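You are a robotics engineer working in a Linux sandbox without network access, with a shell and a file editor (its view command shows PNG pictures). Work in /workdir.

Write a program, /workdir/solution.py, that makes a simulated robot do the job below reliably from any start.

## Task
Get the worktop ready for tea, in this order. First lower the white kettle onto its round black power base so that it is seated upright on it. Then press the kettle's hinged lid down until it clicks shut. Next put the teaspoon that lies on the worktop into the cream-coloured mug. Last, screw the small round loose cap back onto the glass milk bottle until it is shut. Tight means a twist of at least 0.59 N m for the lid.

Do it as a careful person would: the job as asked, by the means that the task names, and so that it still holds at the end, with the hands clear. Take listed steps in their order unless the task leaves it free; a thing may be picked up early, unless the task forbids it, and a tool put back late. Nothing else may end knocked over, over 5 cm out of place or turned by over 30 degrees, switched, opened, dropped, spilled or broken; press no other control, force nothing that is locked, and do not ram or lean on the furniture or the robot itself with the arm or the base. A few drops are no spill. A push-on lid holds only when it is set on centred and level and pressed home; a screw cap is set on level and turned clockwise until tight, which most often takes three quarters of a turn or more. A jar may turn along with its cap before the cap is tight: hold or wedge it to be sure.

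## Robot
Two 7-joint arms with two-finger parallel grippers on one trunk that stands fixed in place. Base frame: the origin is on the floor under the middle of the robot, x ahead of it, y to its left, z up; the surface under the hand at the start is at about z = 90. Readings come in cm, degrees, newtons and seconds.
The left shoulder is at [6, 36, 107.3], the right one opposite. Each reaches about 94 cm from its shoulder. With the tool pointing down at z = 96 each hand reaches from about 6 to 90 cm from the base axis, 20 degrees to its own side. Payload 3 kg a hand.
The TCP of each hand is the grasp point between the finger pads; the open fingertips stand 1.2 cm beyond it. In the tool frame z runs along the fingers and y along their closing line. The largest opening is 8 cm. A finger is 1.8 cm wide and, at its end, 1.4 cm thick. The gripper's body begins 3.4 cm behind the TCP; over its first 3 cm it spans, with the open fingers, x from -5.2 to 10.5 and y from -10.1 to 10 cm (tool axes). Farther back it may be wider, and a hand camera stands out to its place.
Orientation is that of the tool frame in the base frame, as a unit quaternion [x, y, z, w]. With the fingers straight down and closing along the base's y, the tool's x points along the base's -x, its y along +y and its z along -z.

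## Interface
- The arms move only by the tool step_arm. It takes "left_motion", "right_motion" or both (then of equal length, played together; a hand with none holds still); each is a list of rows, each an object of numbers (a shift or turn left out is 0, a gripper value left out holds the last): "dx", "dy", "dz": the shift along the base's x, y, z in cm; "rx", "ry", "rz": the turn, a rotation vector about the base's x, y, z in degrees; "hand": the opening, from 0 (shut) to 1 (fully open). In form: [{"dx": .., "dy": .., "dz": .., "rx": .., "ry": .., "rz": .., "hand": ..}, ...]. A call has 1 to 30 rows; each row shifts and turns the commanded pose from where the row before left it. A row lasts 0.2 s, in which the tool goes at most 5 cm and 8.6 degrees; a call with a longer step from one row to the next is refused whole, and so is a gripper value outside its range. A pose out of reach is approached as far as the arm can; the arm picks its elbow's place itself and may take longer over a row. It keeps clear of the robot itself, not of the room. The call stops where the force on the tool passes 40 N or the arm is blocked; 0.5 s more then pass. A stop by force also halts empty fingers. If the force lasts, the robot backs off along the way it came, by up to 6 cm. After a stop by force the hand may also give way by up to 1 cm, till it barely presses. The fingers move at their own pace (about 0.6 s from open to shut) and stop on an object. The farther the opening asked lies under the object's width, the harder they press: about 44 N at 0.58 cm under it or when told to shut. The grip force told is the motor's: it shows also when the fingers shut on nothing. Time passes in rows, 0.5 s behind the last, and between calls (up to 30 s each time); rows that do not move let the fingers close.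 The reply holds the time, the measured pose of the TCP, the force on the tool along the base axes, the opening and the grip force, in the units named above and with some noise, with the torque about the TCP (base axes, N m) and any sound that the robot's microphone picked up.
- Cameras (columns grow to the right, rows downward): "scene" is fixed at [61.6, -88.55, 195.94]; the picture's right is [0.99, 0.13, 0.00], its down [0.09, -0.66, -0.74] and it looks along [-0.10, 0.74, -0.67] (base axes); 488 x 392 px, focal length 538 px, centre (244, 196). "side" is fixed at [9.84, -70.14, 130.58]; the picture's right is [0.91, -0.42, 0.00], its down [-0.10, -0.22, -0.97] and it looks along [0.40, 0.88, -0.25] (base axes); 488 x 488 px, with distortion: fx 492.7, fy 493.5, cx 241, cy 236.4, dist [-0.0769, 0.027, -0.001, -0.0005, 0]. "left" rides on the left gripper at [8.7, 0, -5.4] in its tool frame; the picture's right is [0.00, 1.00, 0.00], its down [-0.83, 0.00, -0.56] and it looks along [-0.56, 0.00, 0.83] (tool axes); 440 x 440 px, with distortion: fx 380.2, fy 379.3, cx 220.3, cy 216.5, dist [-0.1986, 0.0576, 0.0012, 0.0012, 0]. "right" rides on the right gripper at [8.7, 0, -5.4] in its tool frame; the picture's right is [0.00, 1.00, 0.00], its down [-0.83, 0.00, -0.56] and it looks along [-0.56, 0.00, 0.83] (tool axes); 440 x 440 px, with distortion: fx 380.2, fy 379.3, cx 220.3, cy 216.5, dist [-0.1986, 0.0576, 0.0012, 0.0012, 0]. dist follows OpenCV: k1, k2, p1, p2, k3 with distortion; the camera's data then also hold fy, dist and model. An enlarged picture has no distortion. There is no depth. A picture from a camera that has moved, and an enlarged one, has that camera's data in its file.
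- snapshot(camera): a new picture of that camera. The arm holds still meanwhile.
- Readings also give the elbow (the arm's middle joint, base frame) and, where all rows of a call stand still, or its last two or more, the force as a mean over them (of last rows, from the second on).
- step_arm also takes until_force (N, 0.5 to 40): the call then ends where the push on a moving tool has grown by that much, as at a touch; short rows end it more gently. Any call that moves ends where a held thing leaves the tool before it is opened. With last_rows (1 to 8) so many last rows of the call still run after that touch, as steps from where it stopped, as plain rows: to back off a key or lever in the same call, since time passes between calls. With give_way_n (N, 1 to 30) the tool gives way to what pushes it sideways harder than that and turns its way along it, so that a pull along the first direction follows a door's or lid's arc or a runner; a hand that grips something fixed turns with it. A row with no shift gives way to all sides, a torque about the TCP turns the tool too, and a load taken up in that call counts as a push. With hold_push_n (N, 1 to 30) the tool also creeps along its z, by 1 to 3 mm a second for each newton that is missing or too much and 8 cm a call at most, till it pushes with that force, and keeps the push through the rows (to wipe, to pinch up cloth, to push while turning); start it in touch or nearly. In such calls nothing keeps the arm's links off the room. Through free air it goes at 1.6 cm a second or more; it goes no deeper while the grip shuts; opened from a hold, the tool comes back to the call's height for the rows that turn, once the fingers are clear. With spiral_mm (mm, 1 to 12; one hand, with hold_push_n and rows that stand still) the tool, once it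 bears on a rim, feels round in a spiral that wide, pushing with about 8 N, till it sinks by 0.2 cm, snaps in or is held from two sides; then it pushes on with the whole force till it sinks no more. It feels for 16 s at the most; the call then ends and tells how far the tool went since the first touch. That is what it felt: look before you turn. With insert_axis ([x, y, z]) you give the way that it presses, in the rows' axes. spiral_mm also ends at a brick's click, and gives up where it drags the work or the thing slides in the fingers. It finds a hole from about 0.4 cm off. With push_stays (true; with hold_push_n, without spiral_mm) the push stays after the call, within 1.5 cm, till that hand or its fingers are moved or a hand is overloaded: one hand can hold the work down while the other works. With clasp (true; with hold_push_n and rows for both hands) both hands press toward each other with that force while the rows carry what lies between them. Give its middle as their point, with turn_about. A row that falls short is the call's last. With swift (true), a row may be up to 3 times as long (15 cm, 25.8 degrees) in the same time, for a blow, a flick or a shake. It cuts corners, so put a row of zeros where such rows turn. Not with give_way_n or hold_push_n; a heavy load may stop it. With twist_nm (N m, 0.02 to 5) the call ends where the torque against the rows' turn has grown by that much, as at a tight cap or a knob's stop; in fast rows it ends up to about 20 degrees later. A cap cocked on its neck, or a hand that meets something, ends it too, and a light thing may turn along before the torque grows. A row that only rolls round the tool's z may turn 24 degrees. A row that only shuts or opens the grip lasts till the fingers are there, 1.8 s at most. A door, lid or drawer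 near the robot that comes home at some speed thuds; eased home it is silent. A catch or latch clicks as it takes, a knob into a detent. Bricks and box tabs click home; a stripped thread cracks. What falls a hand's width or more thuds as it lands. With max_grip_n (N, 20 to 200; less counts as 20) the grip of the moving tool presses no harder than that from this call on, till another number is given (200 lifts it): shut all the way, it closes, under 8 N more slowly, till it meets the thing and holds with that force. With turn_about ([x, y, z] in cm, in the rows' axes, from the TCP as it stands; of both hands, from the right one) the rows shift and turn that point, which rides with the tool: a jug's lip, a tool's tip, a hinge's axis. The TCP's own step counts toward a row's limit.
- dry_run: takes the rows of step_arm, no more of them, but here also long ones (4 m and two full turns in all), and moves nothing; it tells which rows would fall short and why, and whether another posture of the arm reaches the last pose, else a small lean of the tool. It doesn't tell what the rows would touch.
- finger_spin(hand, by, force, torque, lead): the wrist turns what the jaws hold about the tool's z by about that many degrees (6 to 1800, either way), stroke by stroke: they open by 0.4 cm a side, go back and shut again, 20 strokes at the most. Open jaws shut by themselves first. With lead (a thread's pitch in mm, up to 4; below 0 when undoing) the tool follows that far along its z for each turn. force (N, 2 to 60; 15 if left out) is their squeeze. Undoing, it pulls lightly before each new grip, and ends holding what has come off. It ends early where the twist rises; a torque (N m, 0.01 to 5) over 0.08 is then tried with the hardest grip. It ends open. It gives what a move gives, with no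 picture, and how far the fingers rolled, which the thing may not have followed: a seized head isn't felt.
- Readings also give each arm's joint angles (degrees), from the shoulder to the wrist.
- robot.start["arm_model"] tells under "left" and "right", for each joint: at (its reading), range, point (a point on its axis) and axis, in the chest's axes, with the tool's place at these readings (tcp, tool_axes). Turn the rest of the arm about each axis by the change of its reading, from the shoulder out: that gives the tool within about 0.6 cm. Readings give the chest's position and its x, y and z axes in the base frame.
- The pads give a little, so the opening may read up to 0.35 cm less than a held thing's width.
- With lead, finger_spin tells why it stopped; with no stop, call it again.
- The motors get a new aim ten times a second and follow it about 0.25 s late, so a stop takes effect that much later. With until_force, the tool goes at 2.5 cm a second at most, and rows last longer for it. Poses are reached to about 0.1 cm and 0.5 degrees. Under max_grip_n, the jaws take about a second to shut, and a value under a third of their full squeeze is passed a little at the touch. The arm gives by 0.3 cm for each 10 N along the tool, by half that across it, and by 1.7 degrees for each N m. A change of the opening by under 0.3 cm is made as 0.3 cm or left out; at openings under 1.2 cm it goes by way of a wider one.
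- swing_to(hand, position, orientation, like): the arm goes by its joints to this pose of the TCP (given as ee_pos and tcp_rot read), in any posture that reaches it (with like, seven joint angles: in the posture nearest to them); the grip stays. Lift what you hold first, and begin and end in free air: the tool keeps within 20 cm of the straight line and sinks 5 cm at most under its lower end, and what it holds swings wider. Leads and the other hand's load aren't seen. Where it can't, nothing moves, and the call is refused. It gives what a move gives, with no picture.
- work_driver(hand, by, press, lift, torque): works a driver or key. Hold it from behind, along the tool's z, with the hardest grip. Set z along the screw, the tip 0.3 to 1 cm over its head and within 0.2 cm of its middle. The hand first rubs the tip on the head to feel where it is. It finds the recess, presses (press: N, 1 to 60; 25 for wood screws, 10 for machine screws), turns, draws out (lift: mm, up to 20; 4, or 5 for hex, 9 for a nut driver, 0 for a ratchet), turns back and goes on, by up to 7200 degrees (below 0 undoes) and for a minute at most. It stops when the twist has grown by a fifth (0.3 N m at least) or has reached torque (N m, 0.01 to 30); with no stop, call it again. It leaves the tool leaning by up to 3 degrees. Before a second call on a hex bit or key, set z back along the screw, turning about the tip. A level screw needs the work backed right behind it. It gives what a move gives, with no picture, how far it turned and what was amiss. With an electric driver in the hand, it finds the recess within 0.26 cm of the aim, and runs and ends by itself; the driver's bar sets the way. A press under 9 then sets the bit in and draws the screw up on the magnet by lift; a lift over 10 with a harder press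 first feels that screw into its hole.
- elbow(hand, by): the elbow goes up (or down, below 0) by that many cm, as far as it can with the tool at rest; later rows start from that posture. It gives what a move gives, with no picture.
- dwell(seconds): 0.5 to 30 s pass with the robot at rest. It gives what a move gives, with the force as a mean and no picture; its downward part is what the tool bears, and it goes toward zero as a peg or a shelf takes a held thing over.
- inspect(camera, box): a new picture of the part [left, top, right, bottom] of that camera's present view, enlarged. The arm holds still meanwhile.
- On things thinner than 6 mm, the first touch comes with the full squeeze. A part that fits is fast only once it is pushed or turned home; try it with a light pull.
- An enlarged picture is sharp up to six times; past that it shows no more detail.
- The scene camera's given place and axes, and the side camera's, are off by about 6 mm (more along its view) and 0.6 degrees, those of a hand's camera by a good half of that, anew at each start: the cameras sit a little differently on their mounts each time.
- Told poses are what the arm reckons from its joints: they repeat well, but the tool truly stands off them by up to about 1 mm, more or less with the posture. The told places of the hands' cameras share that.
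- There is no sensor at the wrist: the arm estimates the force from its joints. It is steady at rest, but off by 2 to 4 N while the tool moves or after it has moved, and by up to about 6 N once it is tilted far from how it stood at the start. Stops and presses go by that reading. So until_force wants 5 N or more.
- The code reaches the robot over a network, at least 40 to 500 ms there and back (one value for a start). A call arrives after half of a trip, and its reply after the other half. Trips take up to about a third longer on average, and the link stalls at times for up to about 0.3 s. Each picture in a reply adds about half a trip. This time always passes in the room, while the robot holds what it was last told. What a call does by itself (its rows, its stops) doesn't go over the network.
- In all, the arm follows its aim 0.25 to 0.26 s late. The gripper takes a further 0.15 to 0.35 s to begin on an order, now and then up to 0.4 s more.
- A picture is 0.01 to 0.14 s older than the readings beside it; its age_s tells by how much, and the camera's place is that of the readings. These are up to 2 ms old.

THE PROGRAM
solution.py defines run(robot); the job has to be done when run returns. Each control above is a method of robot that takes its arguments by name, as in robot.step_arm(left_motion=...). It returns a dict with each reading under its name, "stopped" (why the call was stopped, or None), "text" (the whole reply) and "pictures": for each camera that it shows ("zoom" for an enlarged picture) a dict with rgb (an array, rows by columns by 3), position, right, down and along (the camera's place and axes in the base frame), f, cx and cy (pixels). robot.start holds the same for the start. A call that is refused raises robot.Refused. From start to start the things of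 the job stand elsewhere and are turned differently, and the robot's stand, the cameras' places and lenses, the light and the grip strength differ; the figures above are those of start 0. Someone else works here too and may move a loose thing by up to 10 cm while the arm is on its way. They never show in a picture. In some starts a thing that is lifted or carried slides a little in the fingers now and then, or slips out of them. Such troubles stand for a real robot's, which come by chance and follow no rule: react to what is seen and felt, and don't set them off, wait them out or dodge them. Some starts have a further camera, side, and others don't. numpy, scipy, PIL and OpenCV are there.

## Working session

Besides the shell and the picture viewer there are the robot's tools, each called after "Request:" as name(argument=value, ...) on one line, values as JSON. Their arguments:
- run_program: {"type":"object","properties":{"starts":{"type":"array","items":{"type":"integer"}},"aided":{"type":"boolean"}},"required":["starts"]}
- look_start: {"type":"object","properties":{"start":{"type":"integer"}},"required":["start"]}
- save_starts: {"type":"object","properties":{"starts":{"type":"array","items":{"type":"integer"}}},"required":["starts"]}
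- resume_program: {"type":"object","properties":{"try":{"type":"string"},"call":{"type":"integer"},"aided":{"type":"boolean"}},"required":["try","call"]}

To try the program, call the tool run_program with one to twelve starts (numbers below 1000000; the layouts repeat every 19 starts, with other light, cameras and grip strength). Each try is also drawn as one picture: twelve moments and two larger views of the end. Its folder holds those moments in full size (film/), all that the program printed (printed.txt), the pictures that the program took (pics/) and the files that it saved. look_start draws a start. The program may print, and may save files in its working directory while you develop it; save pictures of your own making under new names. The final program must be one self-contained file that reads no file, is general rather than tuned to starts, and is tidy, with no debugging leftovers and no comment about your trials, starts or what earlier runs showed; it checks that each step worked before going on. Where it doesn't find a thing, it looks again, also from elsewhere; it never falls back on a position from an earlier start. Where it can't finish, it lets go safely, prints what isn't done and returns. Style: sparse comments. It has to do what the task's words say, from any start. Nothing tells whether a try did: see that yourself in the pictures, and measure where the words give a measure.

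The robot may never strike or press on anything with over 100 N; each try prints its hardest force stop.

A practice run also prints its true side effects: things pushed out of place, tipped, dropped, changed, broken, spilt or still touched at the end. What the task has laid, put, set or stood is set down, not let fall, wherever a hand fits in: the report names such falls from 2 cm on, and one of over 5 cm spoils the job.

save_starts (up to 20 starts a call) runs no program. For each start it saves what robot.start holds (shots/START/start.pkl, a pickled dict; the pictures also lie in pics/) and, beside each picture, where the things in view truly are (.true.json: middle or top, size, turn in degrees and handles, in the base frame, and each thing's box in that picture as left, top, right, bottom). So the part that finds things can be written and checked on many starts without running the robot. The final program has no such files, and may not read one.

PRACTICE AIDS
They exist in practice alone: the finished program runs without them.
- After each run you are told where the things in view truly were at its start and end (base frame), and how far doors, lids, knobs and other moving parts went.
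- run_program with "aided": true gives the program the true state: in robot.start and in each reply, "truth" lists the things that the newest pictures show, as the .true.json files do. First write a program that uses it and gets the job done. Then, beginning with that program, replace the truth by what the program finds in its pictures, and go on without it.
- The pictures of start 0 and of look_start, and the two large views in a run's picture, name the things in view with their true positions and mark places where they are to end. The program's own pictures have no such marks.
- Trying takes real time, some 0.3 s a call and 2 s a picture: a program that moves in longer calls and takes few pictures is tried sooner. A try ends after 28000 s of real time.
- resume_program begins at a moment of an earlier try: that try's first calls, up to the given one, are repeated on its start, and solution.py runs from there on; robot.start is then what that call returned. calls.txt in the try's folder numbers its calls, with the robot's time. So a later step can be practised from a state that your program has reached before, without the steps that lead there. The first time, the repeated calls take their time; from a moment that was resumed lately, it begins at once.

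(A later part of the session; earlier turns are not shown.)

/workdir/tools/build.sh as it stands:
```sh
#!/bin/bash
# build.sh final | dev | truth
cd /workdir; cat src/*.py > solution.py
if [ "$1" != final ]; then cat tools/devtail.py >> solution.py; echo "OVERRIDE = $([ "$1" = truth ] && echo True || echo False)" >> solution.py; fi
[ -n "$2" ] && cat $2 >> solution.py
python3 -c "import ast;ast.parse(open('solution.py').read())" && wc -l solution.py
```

```bash
cd /workdir && cat src/c_rig.py src/g_kitchen.py
```

```text
# ---------------------------------------------------------------- the robot

def partner(hand):
    return HANDS[1 - HANDS.index(hand)]


class Rig:
    """The robot's controls, in poses and postures."""
    clicks = 0

    def __init__(self, robot):
        self.robot, self.read, self.arms, self.mounts = robot, dict(robot.start), {}, {}
        for hand in HANDS:
            data = self.read["pictures"][hand]
            self.arms[hand] = Arm(self.read["arm_model"][hand], np.array(self.read["chest position"]), hand == "left")
            self.mounts[hand] = true_mount(data, inv(self.pose(hand)) @ camera_pose(data), self.opening(hand))

    def call(self, name, **arguments):
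        try:
            reply = getattr(self.robot, name)(**arguments)
        except self.robot.Refused as refusal:
            raise Trouble(f"{name} was refused: {refusal}") from refusal
        self.read.update(reply)
        self.clicks += "click" in str(reply.get("heard"))
        return reply

    def pose(self, hand):
        return frame(self.read[hand + "_ee_pos"], Rotation.from_quat(self.read[hand + "_tcp_rot"]).as_matrix())

    def joints(self, hand):
        return np.array(self.read[hand + "_joint angles"], float)

    def opening(self, hand):
        return self.read[hand + "_gripper_width"]

    def twist(self, hand):
        return self.read[hand + "_wrist_torque"][2]

    def snapshot(self, hand):
        self.call("dwell", seconds=0.5)
        tool = self.pose(hand)
        picture = Picture(self.call("snapshot", camera=hand)["pictures"][hand], tool @ self.mounts[hand])
        for side in (-1, 1):
            picture.blank(apply(tool, (FINGER_HULL + [0, self.opening(hand) / 2, 0]) * [1, side, 1]))
        return picture

    def rows(self, hand, rows, **options):
        return self.call("step_arm", **{hand + "_motion": rows}, **options)

    def grip(self, hand, opening):
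        self.rows(hand, [{"hand": opening / 8}, {}, {}], max_grip_n=200)

    def glide(self, hand, path, step=3.0, angle=7.0, ease=0, **options):
        """Takes the tool along a path of poses; tells why it was stopped, if it was."""
        def rows_for(poses, slow):
            return np.concatenate([poses[:1], resample(poses, step, angle, slow)])

        path = rows_for(np.concatenate([self.pose(hand)[None], path.reshape(-1, 4, 4)]), 0)
        marks = np.linspace(0, len(path) - 1, -(-len(path) // (28 - ease)) + 1).astype(int)
        for a, b in itertools.pairwise(marks):
            poses = rows_for(path[a:b + 1], ease)
            changes = np.c_[np.diff(place(poses), axis=0), turn_between(poses[:-1], poses[1:])].round(4)
            rows = [dict(zip(("dx", "dy", "dz", "rx", "ry", "rz"), row)) for row in changes.tolist()]
            stopped = self.rows(hand, rows, **options)["stopped"]
            if stopped:
                return stopped
        return None

    def move(self, hand, path, *pace, **options):
        stopped = self.glide(hand, path, *pace, **options)
        if stopped or norm(place(self.pose(hand)) - place(path.reshape(-1, 4, 4)[-1])) > 1.5:
            raise Trouble(f"the {hand} hand did not get where it should: {stopped}")

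    def roll(self, hand, angle, pace, **options):
        """Turns the tool about the upright through its TCP, and gives way a little to a push from the side."""
        tool, push = self.pose(hand), level(np.array(self.read[hand + "_force"]))
        axes = turn(UP, np.linspace(0, angle, 9)[1:]) @ tool[:3, :3]
        self.move(hand, frame(place(tool) + 0.008 * push, axes), 1.0, pace, **options)

    def travel(self, hand, route):
        """Follows a route of postures in swings that keep near their straight lines; tells whether all were taken."""
        arm = self.arms[hand]

        def straight(tips):
            return (norm(tips - np.linspace(tips[0], tips[-1], len(tips))).max() < 9
                    and tips[:, 2].min() > tips[[0, -1], 2].min() - 3)

        for a, b in itertools.pairwise(route):
            for count in itertools.count(int(np.abs(b - a).max() // 100) + 1):
                q = np.linspace(a, b, 8 * count + 1)
                if all(straight(place(arm.pose(q[8 * k:8 * k + 9]))) for k in range(count)):
                    break
            for stop, goal in zip(q[8::8], arm.pose(q[8::8])):
                try:
                    reply = self.call("swing_to", hand=hand, position=place(goal).tolist(), like=stop.tolist(),
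                                      orientation=Rotation.from_matrix(goal[:3, :3]).as_quat().tolist())
                except Trouble:
                    return False
                meant, reached = arm.balls(np.array([stop, self.joints(hand)]), HAND_BALLS)[0]
                if reply["stopped"] or norm(reached - meant).max() > 6:
                    raise Trouble(f"the {hand} arm left its way: {reply['stopped']}")
        return True


# ---------------------------------------------------------------- going about in the kitchen

POST = (-13, 0, 7, 0, 165)
UNSEEN = Solid([[(-DEPTH - 6, 0), (-300, 0), (0, 33)]])
SURVEY = [(-56, -18, 0), (-18, -20, 0), (-58, -50, 0), (-36, -58, 0), (-58, -80, 0)]
LOOK_LEFT = (0, 0, 0, 0, 0, 0, 75)
SURE = 0.25


def varied(plans, count):
    """The best plans whose postures differ from each other."""
    chosen = []
    for plan in plans:
        if len(chosen) < count and all(norm(plan.posture - other.posture) > 30 for other in chosen):
            chosen.append(plan)
    return chosen


class Kitchen:
    """What is known of the room and its things, and how the arms move and look about in it."""

    def __init__(self, rig):
        self.rig, self.kinds = rig, dict(KINDS)
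        self.at, self.sights, self.waited, self.stowed = {}, {}, {}, set()
        pictures = [rig.snapshot(hand) for hand in HANDS]
        with suppress(Trouble):
            rig.travel("left", [rig.joints("left"), rig.joints("left") + LOOK_LEFT])
        pictures.append(rig.snapshot("left"))
        self.room = settle(pictures, ROOM_EDGES, find_room(pictures), [], 2.4, 60)

    def note(self, name, pose, pictures=()):
        """Notes where a thing is, and the close pictures that show it there."""
        self.at[name], self.sights[name] = pose, list(pictures)

    def placed(self, *without):
        return [(pose, self.kinds[name].solid) for name, pose in self.at.items() if name not in without]

    def fixed(self, *without):
        return [(self.room, FURNITURE)] + self.placed(*without)

    def inset(self, poses):
        """How far the poses are from the worktop's front edge."""
        return place(inv(self.room) @ poses)[..., 0] + DEPTH

    def task(self, name):
        return Task(self.kinds[name].solid, self.at[name])

    def space(self, hand, *without, opening=None, posture=None, beside=None, extra=()):
        """Room for a hand, some things left out; by default for the arms and fingers as they stand."""
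        rig, other = self.rig, partner(hand)
        beside = rig.joints(other) if beside is None else beside
        centres, radii = rig.arms[other].balls(beside[None], np.vstack([HAND_BALLS, finger_balls(8)]))
        robot = Solid(cylinders=[POST], balls=np.c_[centres[0], radii + 0.5])
        return Space(rig.arms[hand], rig.joints(hand) if posture is None else posture,
                     [*self.fixed(*without), (np.eye(4), robot), *extra], (self.room, WORKTOP),
                     rig.opening(hand) if opening is None else opening)

    def hands_for(self, point):
        return sorted(HANDS, key=lambda hand: norm(self.rig.arms[hand].shoulder - point))

    def reach(self, hand, plans, space=None):
        """Takes the arm to the posture of the first plan to which there is a way; gives that plan."""
        space = space or self.space(hand)
        for margin, plan in itertools.product((2.5, 1.5, 0.8), varied(plans, 5)):
            space.posture = self.rig.joints(hand)
            route = space.route(plan.posture, margin)
            if route and self.rig.travel(hand, route):
                self.waited[hand] = place(self.rig.pose(hand))[2]
                return plan
        raise Trouble(f"there is no free way for the {hand} arm")

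    def park(self, *hands):
        for hand in hands:
            postures = REST + np.outer([40, 25, 10, 0], np.eye(7)[0]) * (1 if hand == "left" else -1)
            best = postures[np.argmax(np.minimum(self.space(hand).clearance(postures), 5))]
            if np.abs(self.rig.joints(hand) - best).max() > 8:
                self.reach(hand, [Plan(0, best, 0)])

    def view(self, point, distance, extra=(), n=1000):
        """A picture of a point by the nearer hand, from a free place that is as high over it as may be."""
        hand = self.hands_for(point)[0]
        space = self.space(hand, extra=extra)
        pitch, stretch = draw(40, 85, n), draw(0.9, 1.5, n)
        axes = turn(UP, draw(0, 360, n)) @ turn(LEFT, 90 + pitch) @ turn(UP, draw(0, 360, n))
        eyes = backed(frame(point, axes), distance * stretch)
        sight = point + np.linspace(0.3, 1, 14)[:, None, None] * (place(eyes) - point)
        merit = (0.4 * np.minimum(distance_to(space.obstacles[:len(self.at) + 2], sight).min(0), 8)
                 + 0.06 * np.minimum(pitch, 72) - 4 * np.maximum(stretch, 1.1))
        tools = eyes @ inv(self.rig.mounts[hand])
        self.reach(hand, space.sift(tools[:, None], merit=merit, tries=n, need=2.5, thrift=0.02), space)
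        return self.rig.snapshot(hand)

    def survey(self):
        """Looks over the worktop from high up, and again for what is missing: from lower down if that is flat."""
        pictures, missing = [], [name for name in KINDS if name not in self.stowed]
        if self.at:
            self.park(*HANDS)
        for spread in (0, 5, 9):
            low = spread and set(missing) <= {"spoon", "cap"}
            if low:
                pictures.clear()
            for point in apply(self.room, SURVEY + level(RNG.normal(0, spread, (len(SURVEY), 3)))):
                with suppress(Trouble):
                    pictures.append(self.view(point, 32) if low else self.view(point, 52, [(self.room, UNSEEN)]))
            if not pictures:
                raise Trouble("the worktop cannot be seen")
            if not low:
                self.room = settle(pictures, ROOM_EDGES, self.room, [], 1.6, 60)
            chart = Chart(pictures, self.room @ frame((-37, -58, 0)), (42, 62), 4)
            for name in list(missing):
                pose, score = find(chart, self.kinds[name], self.room, self.placed(*missing), self.at.get(name))
                if score > SURE:
                    self.note(name, pose)
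                    missing.remove(name)
            if not missing:
                break
        self.park(*HANDS)

    def look_at(self, name, distance):
        if name not in self.at:
            raise Trouble(f"the {name} is not to be found")
        spot, height = place(self.at[name]), self.kinds[name].keys[0][:, 2].mean()
        self.park(self.hands_for(spot + 0.5 * height * UP)[1])
        return self.view(spot + 0.5 * height * UP, distance + 0.8 * height)

    def locate(self, name):
        """Finds a thing anew from close by."""
        pictures = []
        for distance in (24, 32, 40):
            with suppress(Trouble):
                pictures.append(self.look_at(name, distance))
                chart = Chart(pictures, frame(place(self.at[name])), (20, 20), 5)
                pose, score = find(chart, self.kinds[name], self.room, self.placed(name), self.at[name])
                if score > SURE:
                    return self.note(name, pose, pictures)
        raise Trouble(f"the {name} is not to be found")

    def confirm(self, name, picture):
        """Checks in a new picture that a thing still stands in its place, and measures it once more."""
        kind, others = self.kinds[name], self.placed(name)
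        for pictures in (self.sights[name] + [picture], [picture]):
            pose = fit(pictures, kind, self.at[name], others)
            if likeness([picture], kind, pose, others) > SURE:
                self.note(name, pose, pictures)
                return pose
        raise Trouble(f"the {name} is no longer where it was")
```

```bash
cd /workdir && cat src/h_carry.py; cat tools/devtail.py; cat tools/sm.sh
```

```text
# ---------------------------------------------------------------- picking up and carrying

# Tool poses in the thing's frame, the opening to come with, the range of widths that mean a hold,
# and whether the hand's camera has the thing in full view.
Grasp = namedtuple("Grasp", "poses opening widths watched", defaults=[False])
Carry = namedtuple("Carry", "grasp track posture score")
LIFTS, ASKEW = (1.3, 3.7, 7.8, 11.0), 0.9
WEIGHTS = {"kettle": 10.8, "bottle": 4.0}


def by_handle(n):
    """Over and under the straight top of the handle, short of the bend that would make the kettle nod."""
    skew = RNG.choice([-1, 1], n) * draw(52, 75, n)
    bar = frame(xyz(9.6 - 0.9 / np.sin(np.radians(np.abs(skew))), 0, 17.98), turn(LEFT, -1))
    poses = bar @ backed(tool_pose((0, 0, 0), 180 + skew, 90, RNG.choice([-90, 90], n)), 0.3)
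    return Grasp(poses, 4.6, (1.9, 3.1), True)


def by_rim(n):
    side = RNG.choice([-1, 1], n)
    poses = tool_pose(xyz(0, 6.05 * side, 17.9), 0, draw(-5, 30, n), RNG.choice([0, 180], n))
    return Grasp(frame(place(poses), turn(AHEAD, 5 * side) @ poses[:, :3, :3]), 4.0, (0.1, 1.0))


def by_neck(n):
    return Grasp(tool_pose((0, 0, 16), draw(0, 360, n), draw(35, 75, n), RNG.choice([0, 180], n)), 7.0, (3.2, 4.9))


def either_way(swing):
    """Turns of nearly a half circle may go the other way round."""
    swing = wrap(swing)
    return swing - 360 * np.sign(swing) * (np.abs(swing) > draw(110, 250, len(swing)))


def rebased(track, start):
    """The track, bent a little so that it begins at the pose start."""
    part = np.r_[1, np.linspace(1, 0, len(track) - 3), 0, 0]
    return upright(place(track) + np.outer(part, place(start) - place(track[0])),
                   yaw_of(track) + part * wrap(yaw_of(start) - yaw_of(track[0])))


class Load:
    """A standing thing that a hand has just gripped. If its kind is given, the hand's camera keeps watch on it."""

    def __init__(self, rig, hand, name, pose, kind=None):
        self.rig, self.hand, self.name, self.width = rig, hand, name, rig.opening(hand)
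        self.imprint = kind and Imprint(rig.snapshot(hand), kind, pose)
        self.held = self.first = inv(pose) @ rig.pose(hand)

    def pose(self):
        return self.rig.pose(self.hand) @ inv(self.held)

    def upright_at(self, height):
        return upright(level(place(self.pose()), height), yaw_of(self.pose()))

    def is_fast(self):
        """Allows for what the thing has slipped in the fingers; tells whether that is little."""
        if self.imprint:
            pose, share = self.imprint.follow(self.rig.snapshot(self.hand), self.pose(), place(self.held))
            if share < 0.55:
                return False
            if norm(place(pose) - place(self.pose())) > 0.4:
                self.held = inv(pose) @ self.rig.pose(self.hand)
        slid, swivelled = norm(place(self.held) - place(self.first)), norm(turn_between(self.first, self.held))
        return abs(self.rig.opening(self.hand) - self.width) < 0.14 and slid < 1.0 and swivelled < 8

    def take(self, poses):
        """Takes the thing through the poses and to the last one, even if it slips; tells whether it is still fast."""
        self.rig.move(self.hand, poses @ self.held, 1.5, 5.0, ease=2)
        fast = self.is_fast()
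        if norm(place(self.pose()) - place(poses[-1])) > 0.4:
            self.rig.move(self.hand, poses[-1] @ self.held, 0.5, 2.0)
        return fast


class Porter(Kitchen):
    """Takes hold of things, and carries the upright ones low over the worktop."""

    def __init__(self, rig):
        super().__init__(rig)
        self.origins = {}

    def room_around(self, name, poses):
        """The gap that a thing at each of the poses would have to all else."""
        shell = self.kinds[name].solid.shell
        return (distance_to(self.fixed(name), apply(poses, shell[:, :3])) - shell[:, 3]).min(-1)

    def tracks(self, name, start, goal, swing, entry=0.0):
        """Ways for a thing: up, over on a curve while it turns by swing, down at the entry's offset, to the goal."""
        n, part = len(swing), np.linspace(0, 1, 12)
        a, b, c = (np.broadcast_to(point, (n, 3))[:, None] for point in (place(start), goal + entry, goal))
        arch = 4 * part * (1 - part)
        bow = arch * (RNG.normal(0, 0.18, (n, 1)) + RNG.normal(0, 0.15, (n, 1)) * (1 - 2 * part))
        way = level(a + part[:, None] * (b - a) + bow[..., None] * np.cross(UP, b - a), TOP)
        lead = RNG.normal(0, 15 + 0.15 * np.abs(swing)) * self.kinds[name].turns
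        yaws = yaw_of(start)[..., None] + swing[:, None] * part + lead[:, None] * arch
        shell = self.kinds[name].solid.shell
        foot = shell[shell[:, 2] < 3]
        points, lifts = apply(upright(way, yaws), foot[:, :3]), np.full(yaws.shape, LIFTS[0])
        need = np.minimum(0.9, self.room_around(name, start) - 0.1)[..., None]
        for tried, higher in zip([0, *LIFTS[1:]], LIFTS[1:]):
            gaps = distance_to(self.placed(name), points + tried * UP) - foot[:, 3]
            lifts[ndimage.binary_dilation(gaps.min(-1) < need, [[1, 1, 1]])] = higher
        way[..., 2] += np.maximum(lifts, RNG.choice(LIFTS, (n, 1), p=[0.55, 0.15, 0.15, 0.15]))
        return upright(np.concatenate([a, way, b, c], 1), np.pad(yaws, ((0, 0), (1, 2)), "edge"))

    def carries(self, hand, name, grasp, track, merit=0.0):
        """Ranks the ways of carrying a thing, one for each pair of a grasp pose and a track."""
        held = track @ grasp.poses[:, None]
        paths = np.concatenate([chain(backed(held[:, 0], 9), (held[:, 0], 3))[:, :-1], held,
                                blend(held[:, -1], backed(held[:, -1], 8), 3)], 1)
        poses, solid = np.pad(track, ((0, 0), (3, 3), (0, 0), (0, 0)), "edge"), self.kinds[name].solid
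        space = self.space(hand, name, opening=grasp.opening)
        index = space.passable(paths, Task(solid, poses))[:1500]
        gap = self.room_around(name, track[index, 1:-2])
        inset = self.inset(track[index])
        fine = ((gap.min(1) > np.minimum(0.8, gap[:, [0, -1]].min(1).clip(0.1) - 0.3))
                & (inset.min(1) > np.minimum(5, inset[:, [0, -1]].min(1) - 0.5)))
        index, gap = index[fine], gap[fine]
        merit = (np.broadcast_to(merit, len(track))[index] + 0.3 * np.minimum(gap, 3).mean(1)
                 + np.minimum(gap.min(1), 1.5) - 2.0 * (place(track)[index, 1:-2, 2].mean(1) - TOP))
        return [Carry(grasp._replace(poses=grasp.poses[index[k]]), track[index[k]], posture, score)
                for k, posture, score in space.sift(paths[index], Task(solid, poses[index]), merit, tries=1500)]

    def has_hold(self, hand, grasp):
        return grasp.widths[0] <= self.rig.opening(hand) <= grasp.widths[1]

    def check_hold(self, hand, name, grasp):
        if not self.has_hold(hand, grasp):
            raise Trouble(f"the {hand} hand does not hold the {name}")

    def set_down(self, hand, name, tool):
        """Lowers the hand at the tool pose until it bears; tells how far above that pose this was."""
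        self.rig.glide(hand, lifted(tool, -1.0), 0.2, until_force=max(5.0, WEIGHTS.get(name, 0) + 2.5))
        return place(self.rig.pose(hand))[2] - place(tool)[2]

    def touch_down(self, hand, name, tool):
        """Leaves the open fingers' tips just over what a flat thing lies on."""
        self.set_down(hand, name, tool)
        self.rig.move(hand, lifted(self.rig.pose(hand), 0.12))

    def stand(self, load, pose):
        """Sets a load down; one that hangs askew is left to right itself between loosened fingers."""
        rig, hand, tool = self.rig, load.hand, pose @ load.held
        if self.set_down(hand, load.name, tool) > ASKEW:
            rig.grip(hand, rig.opening(hand) + 0.8)
            rig.glide(hand, tool, 0.2, until_force=12)
        else:
            rig.glide(hand, lifted(rig.pose(hand), np.clip(place(tool)[2] - place(rig.pose(hand))[2], -0.5, -0.1)), 0.1)

    @contextmanager
    def gripping(self, hand, name, grasp):
        """Closes in on a standing thing, looking as it goes, and grips it; in the end lets go and backs away."""
        rig, waiting, depth = self.rig, self.rig.pose(hand), None
        try:
            for distances in ([6, 4], [2, 0]):
                tool = self.confirm(name, rig.snapshot(hand)) @ grasp.poses
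                rig.move(hand, np.array([backed(tool, distance) for distance in distances]), until_force=8)
            depth = 8
            if place(tool)[2] < TOP + 3:
                self.touch_down(hand, name, tool)
            rig.grip(hand, 0)
            self.check_hold(hand, name, grasp)
            yield
        finally:
            rig.grip(hand, grasp.opening)
            rig.glide(hand, backed(rig.pose(hand), depth) if depth else waiting, 1.5, ease=3)

    def carry(self, hand, name, plans, land=None):
        """Carries a thing in short legs; if it slips or is held up, it is stood on the last free spot of its way."""
        if not plans:
            raise Trouble(f"there is no way to carry the {name}")
        self.rig.grip(hand, plans[0].grasp.opening)
        grasp, track, *_ = self.reach(hand, plans)
        with self.gripping(hand, name, grasp):
            track = rebased(track, self.at[name])
            self.origins.setdefault(name, track[0])
            load = Load(self.rig, hand, name, track[0], self.kinds[name] if grasp.watched else None)
            way, retreat = np.concatenate([track[1:2], resample(track[1:-2], 1.8, 8)]), [track[1], track[0]]
            try:
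                for leg in np.split(way, range(1, len(way), 3)):
                    fast, end = load.take(leg), leg[-1]
                    retreat = [end, lifted(end, -LIFTS[0])] if place(end)[2] < TOP + 1.4 else [end, *retreat]
                    if not fast:
                        raise Trouble(f"the {name} slid in the fingers")
                if land:
                    land(load, *track[-2:])
                else:
                    self.stand(load, track[-1])
                self.note(name, load.upright_at(place(track[-1])[2]))
            except Trouble:
                with suppress(Trouble):
                    for pose in retreat[:-1]:
                        self.check_hold(hand, name, grasp)
                        load.take(pose[None])
                self.note(name, load.upright_at(place(retreat[-1])[2]))
                if self.has_hold(hand, grasp):
                    self.stand(load, self.at[name])
                raise

    def open_spots(self, name, n=2000):
        """Poses not far from a flat thing's own, at which it would lie free."""
        poses = self.at[name] @ upright(level(RNG.normal(0, 12, (n, 3))), RNG.normal(0, 80, n))
        return poses[(self.room_around(name, poses) > 4) & (self.inset(poses) > 10)]

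    def shift(self, name, grasp, merit, goals, n=2000):
        """Carries a hemmed-in flat thing to one of the goals, by any of the grasp's poses that has room."""
        start, tools = self.at[name], self.at[name] @ grasp.poses
        for hand in self.hands_for(place(start)):
            space = self.space(hand, name, opening=grasp.opening)
            picks = space.sift(chain(backed(tools, 9), (tools, 3)), self.task(name), merit)
            index = [pick.index for pick in picks if self.inset(tools[pick.index]) > 1]
            if index and len(goals):
                index, ends = np.resize(index, n), goals[RNG.integers(len(goals), size=n)]
                track = self.tracks(name, start, place(ends), wrap(yaw_of(ends) - yaw_of(start)))
                plans = self.carries(hand, name, grasp._replace(poses=grasp.poses[index]), track, merit[index])
                if plans:
                    self.carry(hand, name, plans)
                    return self.locate(name)
        raise Trouble(f"there is no way to take the {name}")

    def rise(self, hand):
        """Takes the hand straight up to the height at which it last waited; tells whether it got there."""
        tool = self.rig.pose(hand)
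        return not self.rig.glide(hand, lifted(tool, max(0.1, self.waited[hand] - place(tool)[2])), 1.0, until_force=8)

    def bring(self, hand, name, held, plans):
        """Takes a small thing to a plan's posture, not over the basin or off the worktop; gives that plan."""
        if not self.rise(hand):
            raise Trouble(f"the {name} does not come free")
        shell = self.kinds[name].solid.shell
        pits = [(self.room, BRINK)] + [(pose, OVER_BASIN) for other, pose in self.at.items() if other == "basin"]
        return self.reach(hand, plans, self.space(hand).laden(np.c_[apply(inv(held), shell[:, :3]), shell[:, 3]], pits))

    @contextmanager
    def holding(self, hand, name, grasp, plans):
        """Grips a small flat thing and gives the tool's pose in its frame; after trouble it is laid down again."""
        rig = self.rig
        rig.grip(hand, grasp.opening)
        plan = self.reach(hand, plans)
        pose, held = self.confirm(name, rig.snapshot(hand)), grasp.poses[plan.index]
        tool = pose @ held
        try:
            rig.move(hand, np.array([lifted(tool, 7), lifted(tool, 0.8)]), until_force=8)
            self.touch_down(hand, name, tool)
            rig.grip(hand, 0)
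            self.check_hold(hand, name, grasp)
            del self.at[name]
            yield inv(pose) @ rig.pose(hand)
        except Trouble:
            if self.has_hold(hand, grasp):
                with suppress(Trouble):
                    self.bring(hand, name, held, [plan])
                    self.note(name, pose)
                here = rig.pose(hand)
                rig.glide(hand, lifted(here, place(tool)[2] - 0.5 - place(here)[2]), 0.3, until_force=5)
            rig.grip(hand, grasp.opening)
            self.rise(hand)
            raise


# ================================================================ development only
import json as _json, time as _time, traceback as _tb
np.set_printoptions(precision=2, suppress=True, linewidth=220)
_NAMES = {'kettle': 'kettle', 'base': 'kettle base', 'mug': 'mug', 'spoon': 'teaspoon', 'bottle': 'glass milk bottle', 'cap': 'lid', 'timer': 'kitchen timer'}
_T, _META, _STATE = {}, [], {'n': 0, 'tag': '', 't': 0, 'k': None, 'calls': 0}


def _wanted(t):
    if t['name'] == 'lid':
        return t['size'][0] < 6
    if t['name'] == 'mug':
        return bool(_STATE['k']) and norm(apply(inv(_STATE['k'].room), np.array(t['centre']))[:2] - [-16.4, -68.6]) > 5
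    return True


def _true(name):
    t = _T.get(_NAMES.get(name))
    if t is None:
        return None
    c = np.array(t.get('centre', t.get('top')), float)
    y = t.get('yaw', 0)
    c[2] = t['foot_top_z'][0] if 'foot_top_z' in t else c[2] - 1.7
    return upright(c - {'kettle': 3.1, 'mug': 1.9}.get(name, 0) * heading(y), y)


def _err(k, name, pose):
    t = _true(name)
    if t is None or pose is None:
        return 'at %s' % (None if pose is None else np.r_[place(pose), yaw_of(pose)])
    return 'err %s yaw %.1f tilt %s%s' % (place(pose) - place(t), wrap(yaw_of(pose) - yaw_of(t)) * k.kinds[name].turns, _T[_NAMES[name]].get('tilt'), ' XXX' if norm(level(place(pose) - place(t))) > 1.5 else '')


_out, _print = open('log.txt', 'w'), print


def print(*a, **k):
    _print(*a, file=_out, flush=True)
    if not str(a[0]).startswith('['):
        _print(*[str(x)[:100] for x in a])


def _log(*a):
    print('[%5.1f #%d p%d]' % (_STATE['t'], _STATE['calls'], _STATE['n']), *a, flush=True)


def _patch(cls, name):
    def deco(f):
        old = getattr(cls, name)
        setattr(cls, name, lambda self, *a, **k: f(old, self, *a, **k))
    return deco


@_patch(Rig, 'call')
def _(old, self, name, **k):
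    _STATE['calls'] += 1
    try:
        r = old(self, name, **k)
    except Trouble as e:
        _log('REFUSED', e, np.round(k.get('like', 0)), np.round(k.get('position', 0)), 'from', self.joints('left').round(), self.joints('right').round())
        raise
    _STATE['t'] = r.get('t', _STATE['t'])
    if name == 'swing_to' and np.abs(self.joints(k['hand']) - k['like']).max() > 5:
        _log('SWING OFF', k['hand'], np.round(k['like']), 'got', self.joints(k['hand']).round())
    for t in filter(_wanted, r.get('truth') or []):
        p = _T.get(t['name'])
        if p and 'now' in t and abs(t['now'] - p['now']) > 1:
            _log('   truth:', t['name'], p['now'], '->', t['now'])
        if p and t['name'] in _NAMES.values() and norm(np.subtract(t.get('centre', t.get('top')), p.get('centre', p.get('top')))) > 1 and name == 'snapshot':
            _log('   truth: moved', t['name'], p.get('centre', p.get('top')), '->', t.get('centre', t.get('top')), t.get('yaw'), t.get('tilt'))
        _T[t['name']] = t
    if (r.get('stopped') and not (k.get('until_force') and 'as much as was asked' in r['stopped'] and len(_STATE.get('down', '')))) or r.get('heard'):
        _log('   ', name, 'stopped:', (r.get('stopped') or '')[:110], 'heard:', r.get('heard'))
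    return r


@_patch(Rig, 'snapshot')
def _(old, self, hand):
    p = old(self, hand)
    tool = self.pose(hand)
    k = _STATE['k']
    _STATE['n'] += 1
    _META.append(dict(hand=hand, tool=tool.tolist(), mount=self.mounts[hand].tolist(), opening=self.opening(hand), tag=_STATE['tag'], t=_STATE['t'],
                      truth=self.read.get('truth'), at={n: v.tolist() for n, v in k.at.items()} if k else {}, room=k.room.tolist() if k else None))
    return p


@_patch(Kitchen, '__init__')
def _(old, self, rig):
    old(self, rig)
    _STATE['k'] = self
    for t in filter(_wanted, rig.robot.start.get('truth') or []):
        _T[t['name']] = t
    _STATE['k'] = self
    _log('room', place(self.room), yaw_of(self.room))


@_patch(Kitchen, 'survey')
def _(old, self, *a):
    _STATE['tag'] = 'survey'
    r = old(self, *a)
    _log('surveyed; room', place(self.room), yaw_of(self.room), r)
    _STATE['tag'] = ''
    return r


@_patch(Kitchen, 'locate')
def _(old, self, name, *a, **k):
    _STATE['tag'] = 'locate ' + name
    try:
        return old(self, name, *a, **k)
    finally:
        _STATE['tag'] = ''


_find, _like = find, likeness


def likeness(*a, **k):
    _STATE['like'] = _like(*a, **k)
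    return _STATE['like']


def find(chart, kind, *a, **k):
    pose, score = _find(chart, kind, *a, **k)
    K = _STATE['k']
    name = next((n for n in K.kinds if K.kinds[n] is kind), None)
    _log('find', name, '%.2f' % score, _err(K, name, pose))
    return pose, score


@_patch(Kitchen, 'confirm')
def _(old, self, name, picture):
    _META[-1]['tag'] = 'confirm ' + name
    before = _err(self, name, self.at.get(name))
    try:
        pose = old(self, name, picture)
        _log('confirm', name, '%.2f' % _STATE['like'], _err(self, name, pose))
    except Trouble:
        _log('confirm', name, '%.2f' % _STATE['like'], 'FAILED; expected', before)
        raise
    return pose


_sih, _sim, _marked, _streaks = spoon_in_hand, spoon_in_mug, marked, cap_streaks


def cap_streaks(picture, cap):
    r = _streaks(picture, cap)
    _META[-1]['tag'] = 'hollow'
    _log('streaks %.3f' % r, 'tilt', _T.get('lid', {}).get('tilt'))
    return r


def spoon_in_hand(picture, tool, held, rolled):
    _META[-1]['tag'] = 'inhand'
    h, score = _sih(picture, tool, held, rolled)
    t = _T.get('teaspoon')
    _log('spoon_in_hand %.2f' % score, 'rolled', rolled, 'pitch %.0f' % norm(turn_between(held, h)), 'shift', place(h) - place(held),
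         'centre', apply(tool @ inv(h), [0, 0, 0.7]), t and (t['centre'], t.get('tilt')))
    return h, score


def spoon_in_mug(picture, mug):
    _META[-1]['tag'] = 'inmug'
    score = _sim(picture, mug)
    _log('spoon_in_mug %.2f' % score)
    return score


def marked(pictures, marks, poses, room):
    r = _marked(pictures, marks, poses, room)
    if _STATE.get('step') == 'shut_lid':
        _log('lid marked %.2f' % r)
    return r


@_patch(Tea, 'cap_is_held')
def _(old, self, picture, cap):
    _META[-1]['tag'] = 'capheld'
    t = _T.get('lid')
    _log('cap_is_held', np.array([likeness([picture], KINDS["cap"], lifted(cap, -s), []) for s in np.arange(0, 0.9, 0.1)]), _err(self, 'cap', cap))
    return old(self, picture, cap)


@_patch(Tea, 'screw')
def _(old, self, hand, sweep):
    _STATE['tw'], _STATE['side'] = [], []
    try:
        r = old(self, hand, sweep)
        _log('screwed %.2f' % r, 'sweep', sweep, place(self.rig.pose(hand)))
        _STATE['after'] = 1
        return r
    finally:
        _log('twists', *['%.0f' % (100 * t) for t in _STATE['tw']])
        _log('sides', *['%.0f' % t for t in _STATE['side']])


@_patch(Rig, 'twist')
def _(old, self, hand):
    _STATE['tw'].append(old(self, hand))
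    _STATE['side'].append(np.hypot(*self.read[hand + '_force'][:2]))
    return old(self, hand)


@_patch(Imprint, 'follow')
def _(old, self, picture, pose, pivot):
    _META[-1]['tag'] = 'follow'
    new, share = old(self, picture, pose, pivot)
    _STATE['follow'] = 's%.2f d%.1f p%.1f a%.0f' % (share, norm(place(new) - place(pose)), norm(apply(new, pivot) - apply(pose, pivot)), norm(turn_between(new, pose)))
    return new, share


@_patch(Load, 'is_fast')
def _(old, self):
    _STATE['follow'] = ''
    r = old(self)
    t = _T.get(_NAMES[_STATE['carry']])
    _STATE['legs'].append('[%.1f w%.2f %s%s%s]' % (place(self.pose())[2] - TOP, self.rig.opening(self.hand), _STATE['follow'], ' t%d' % t.get('tilt', 0) if self.rig.read.get('truth') and t else '', '' if r else ' LOOSE'))
    return r


@_patch(Kitchen, 'reach')
def _(old, self, hand, plans, *a):
    p = old(self, hand, plans, *a)
    if p.score:
        _log('reach', hand, 'n', len(plans), 'score %.1f' % p.score, p.posture.round(), 'off %.1f' % np.abs(self.rig.joints(hand) - p.posture).max())
    return p


@_patch(Rig, 'grip')
def _(old, self, hand, opening, *a):
    w = old(self, hand, opening, *a)
    if _STATE.pop('after', 0):
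        _log('let go', self.read[hand + '_wrist_torque'], self.read[hand + '_force'])
    if opening == 0:
        _STATE['z'] = place(self.pose(hand))[2]
        _log('grip', hand, self.opening(hand), self.read[hand + '_finger_force'], place(self.pose(hand)))
    return w


def _kb():
    k, b = _T.get('kettle'), _T.get('kettle base')
    return ['| kettle', place(_true('kettle')), 't', k.get('tilt'), 'base', place(_true('base')), 'yaw', b.get('yaw'), 't', b.get('tilt')] if k and b else []


@_patch(Tea, 'locate_base')
def _(old, self):
    old(self)
    c = level(cord_over(self.sights["base"][-1], self.at["base"], self.room) - place(self.at["base"]))
    _log('cord', len(c), 'nearest %.1f' % norm(c).min(initial=99), self.cord_is_taut, *_kb())


@_patch(Porter, 'set_down')
def _(old, self, hand, *a, **k):
    _STATE['down'] = 'x'
    r = old(self, hand, *a, **k)
    _STATE['down'] = ''
    _log('set_down', hand, '%.2f' % r, self.rig.read[hand + '_force'], self.rig.read[hand + '_wrist_torque'], self.rig.opening(hand), *(_kb() if a[0] == 'kettle' else []))
    return r


@_patch(Porter, 'carry')
def _(old, self, hand, name, plans, *a, **k):
    if plans:
        t = plans[0].track
        _log('carry', name, hand, 'from', place(t[0]), 'yaw', yaw_of(t[[0, -1]]).round(), 'to', place(t[-1]), 'entry', (place(t[-2]) - place(t[-1]))[:2].round(1), 'lifts', (place(t)[1:-2, 2] - TOP).round().astype(int), 'open', plans[0].grasp.opening)
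    _STATE['carry'], _STATE['legs'] = name, []
    try:
        return old(self, hand, name, plans, *a, **k)
    finally:
        _log('legs', *_STATE['legs'])


for _n in ('seat_kettle', 'shut_lid', 'put_spoon', 'cap_bottle', 'return_bottle', 'stand_clear'):
    def _wrap(n):
        old = getattr(Tea, n)

        def step(self, *a):
            _log('=====', n)
            _STATE['step'] = n
            try:
                return old(self, *a)
            except Trouble as e:
                _log('TROUBLE', e)
                raise
        step.__name__, step.__doc__ = n, old.__doc__
        setattr(Tea, n, step)
    _wrap(_n)


_run = run


def run(robot):
    try:
        _run(robot)
    finally:
        _log('end; cpu %.0f' % _time.process_time())
        _json.dump(_META, open('meta.json', 'w'))
#!/bin/bash
# sm.sh RUN: one line per try
for d in /workdir/runs/$(printf %03d $1)_start*; do f=$d/log.txt; s=${d##*start}
echo "$s L$((s%19)) seat[$(grep -E 'set_down .*\| kettle|set_down left .* 2\.[3-6][0-9]?$' $f | awk '{for(i=1;i<=NF;i++) if($i=="set_down") printf "%s ",$(i+2)}')] click:$(grep -c 'heard: .*click' $f) inmug:$(grep spoon_in_mug $f | awk '{printf "%s ",$NF}') screwed:$(grep -o 'screwed [0-9.]*' $f | cut -d' ' -f2 | tr '\n' ' ') n$(grep '] twists' $f | awk '{printf "%d ",NF-5}') XXX:$(grep -c XXX $f) $(grep -o 'cpu.*' $f) $(grep TROUBLE $f | sed 's/.*TROUBLE/|/' | cut -c1-60 | tr '\n' ' ')"
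done
```

```bash
cd /workdir && cp -r src old/src_053 && sed -i "/SWING OFF/d; /if name == 'swing_to' and np.abs/d" tools/devtail.py && tools/build.sh dev
```

```text
2269 solution.py
```

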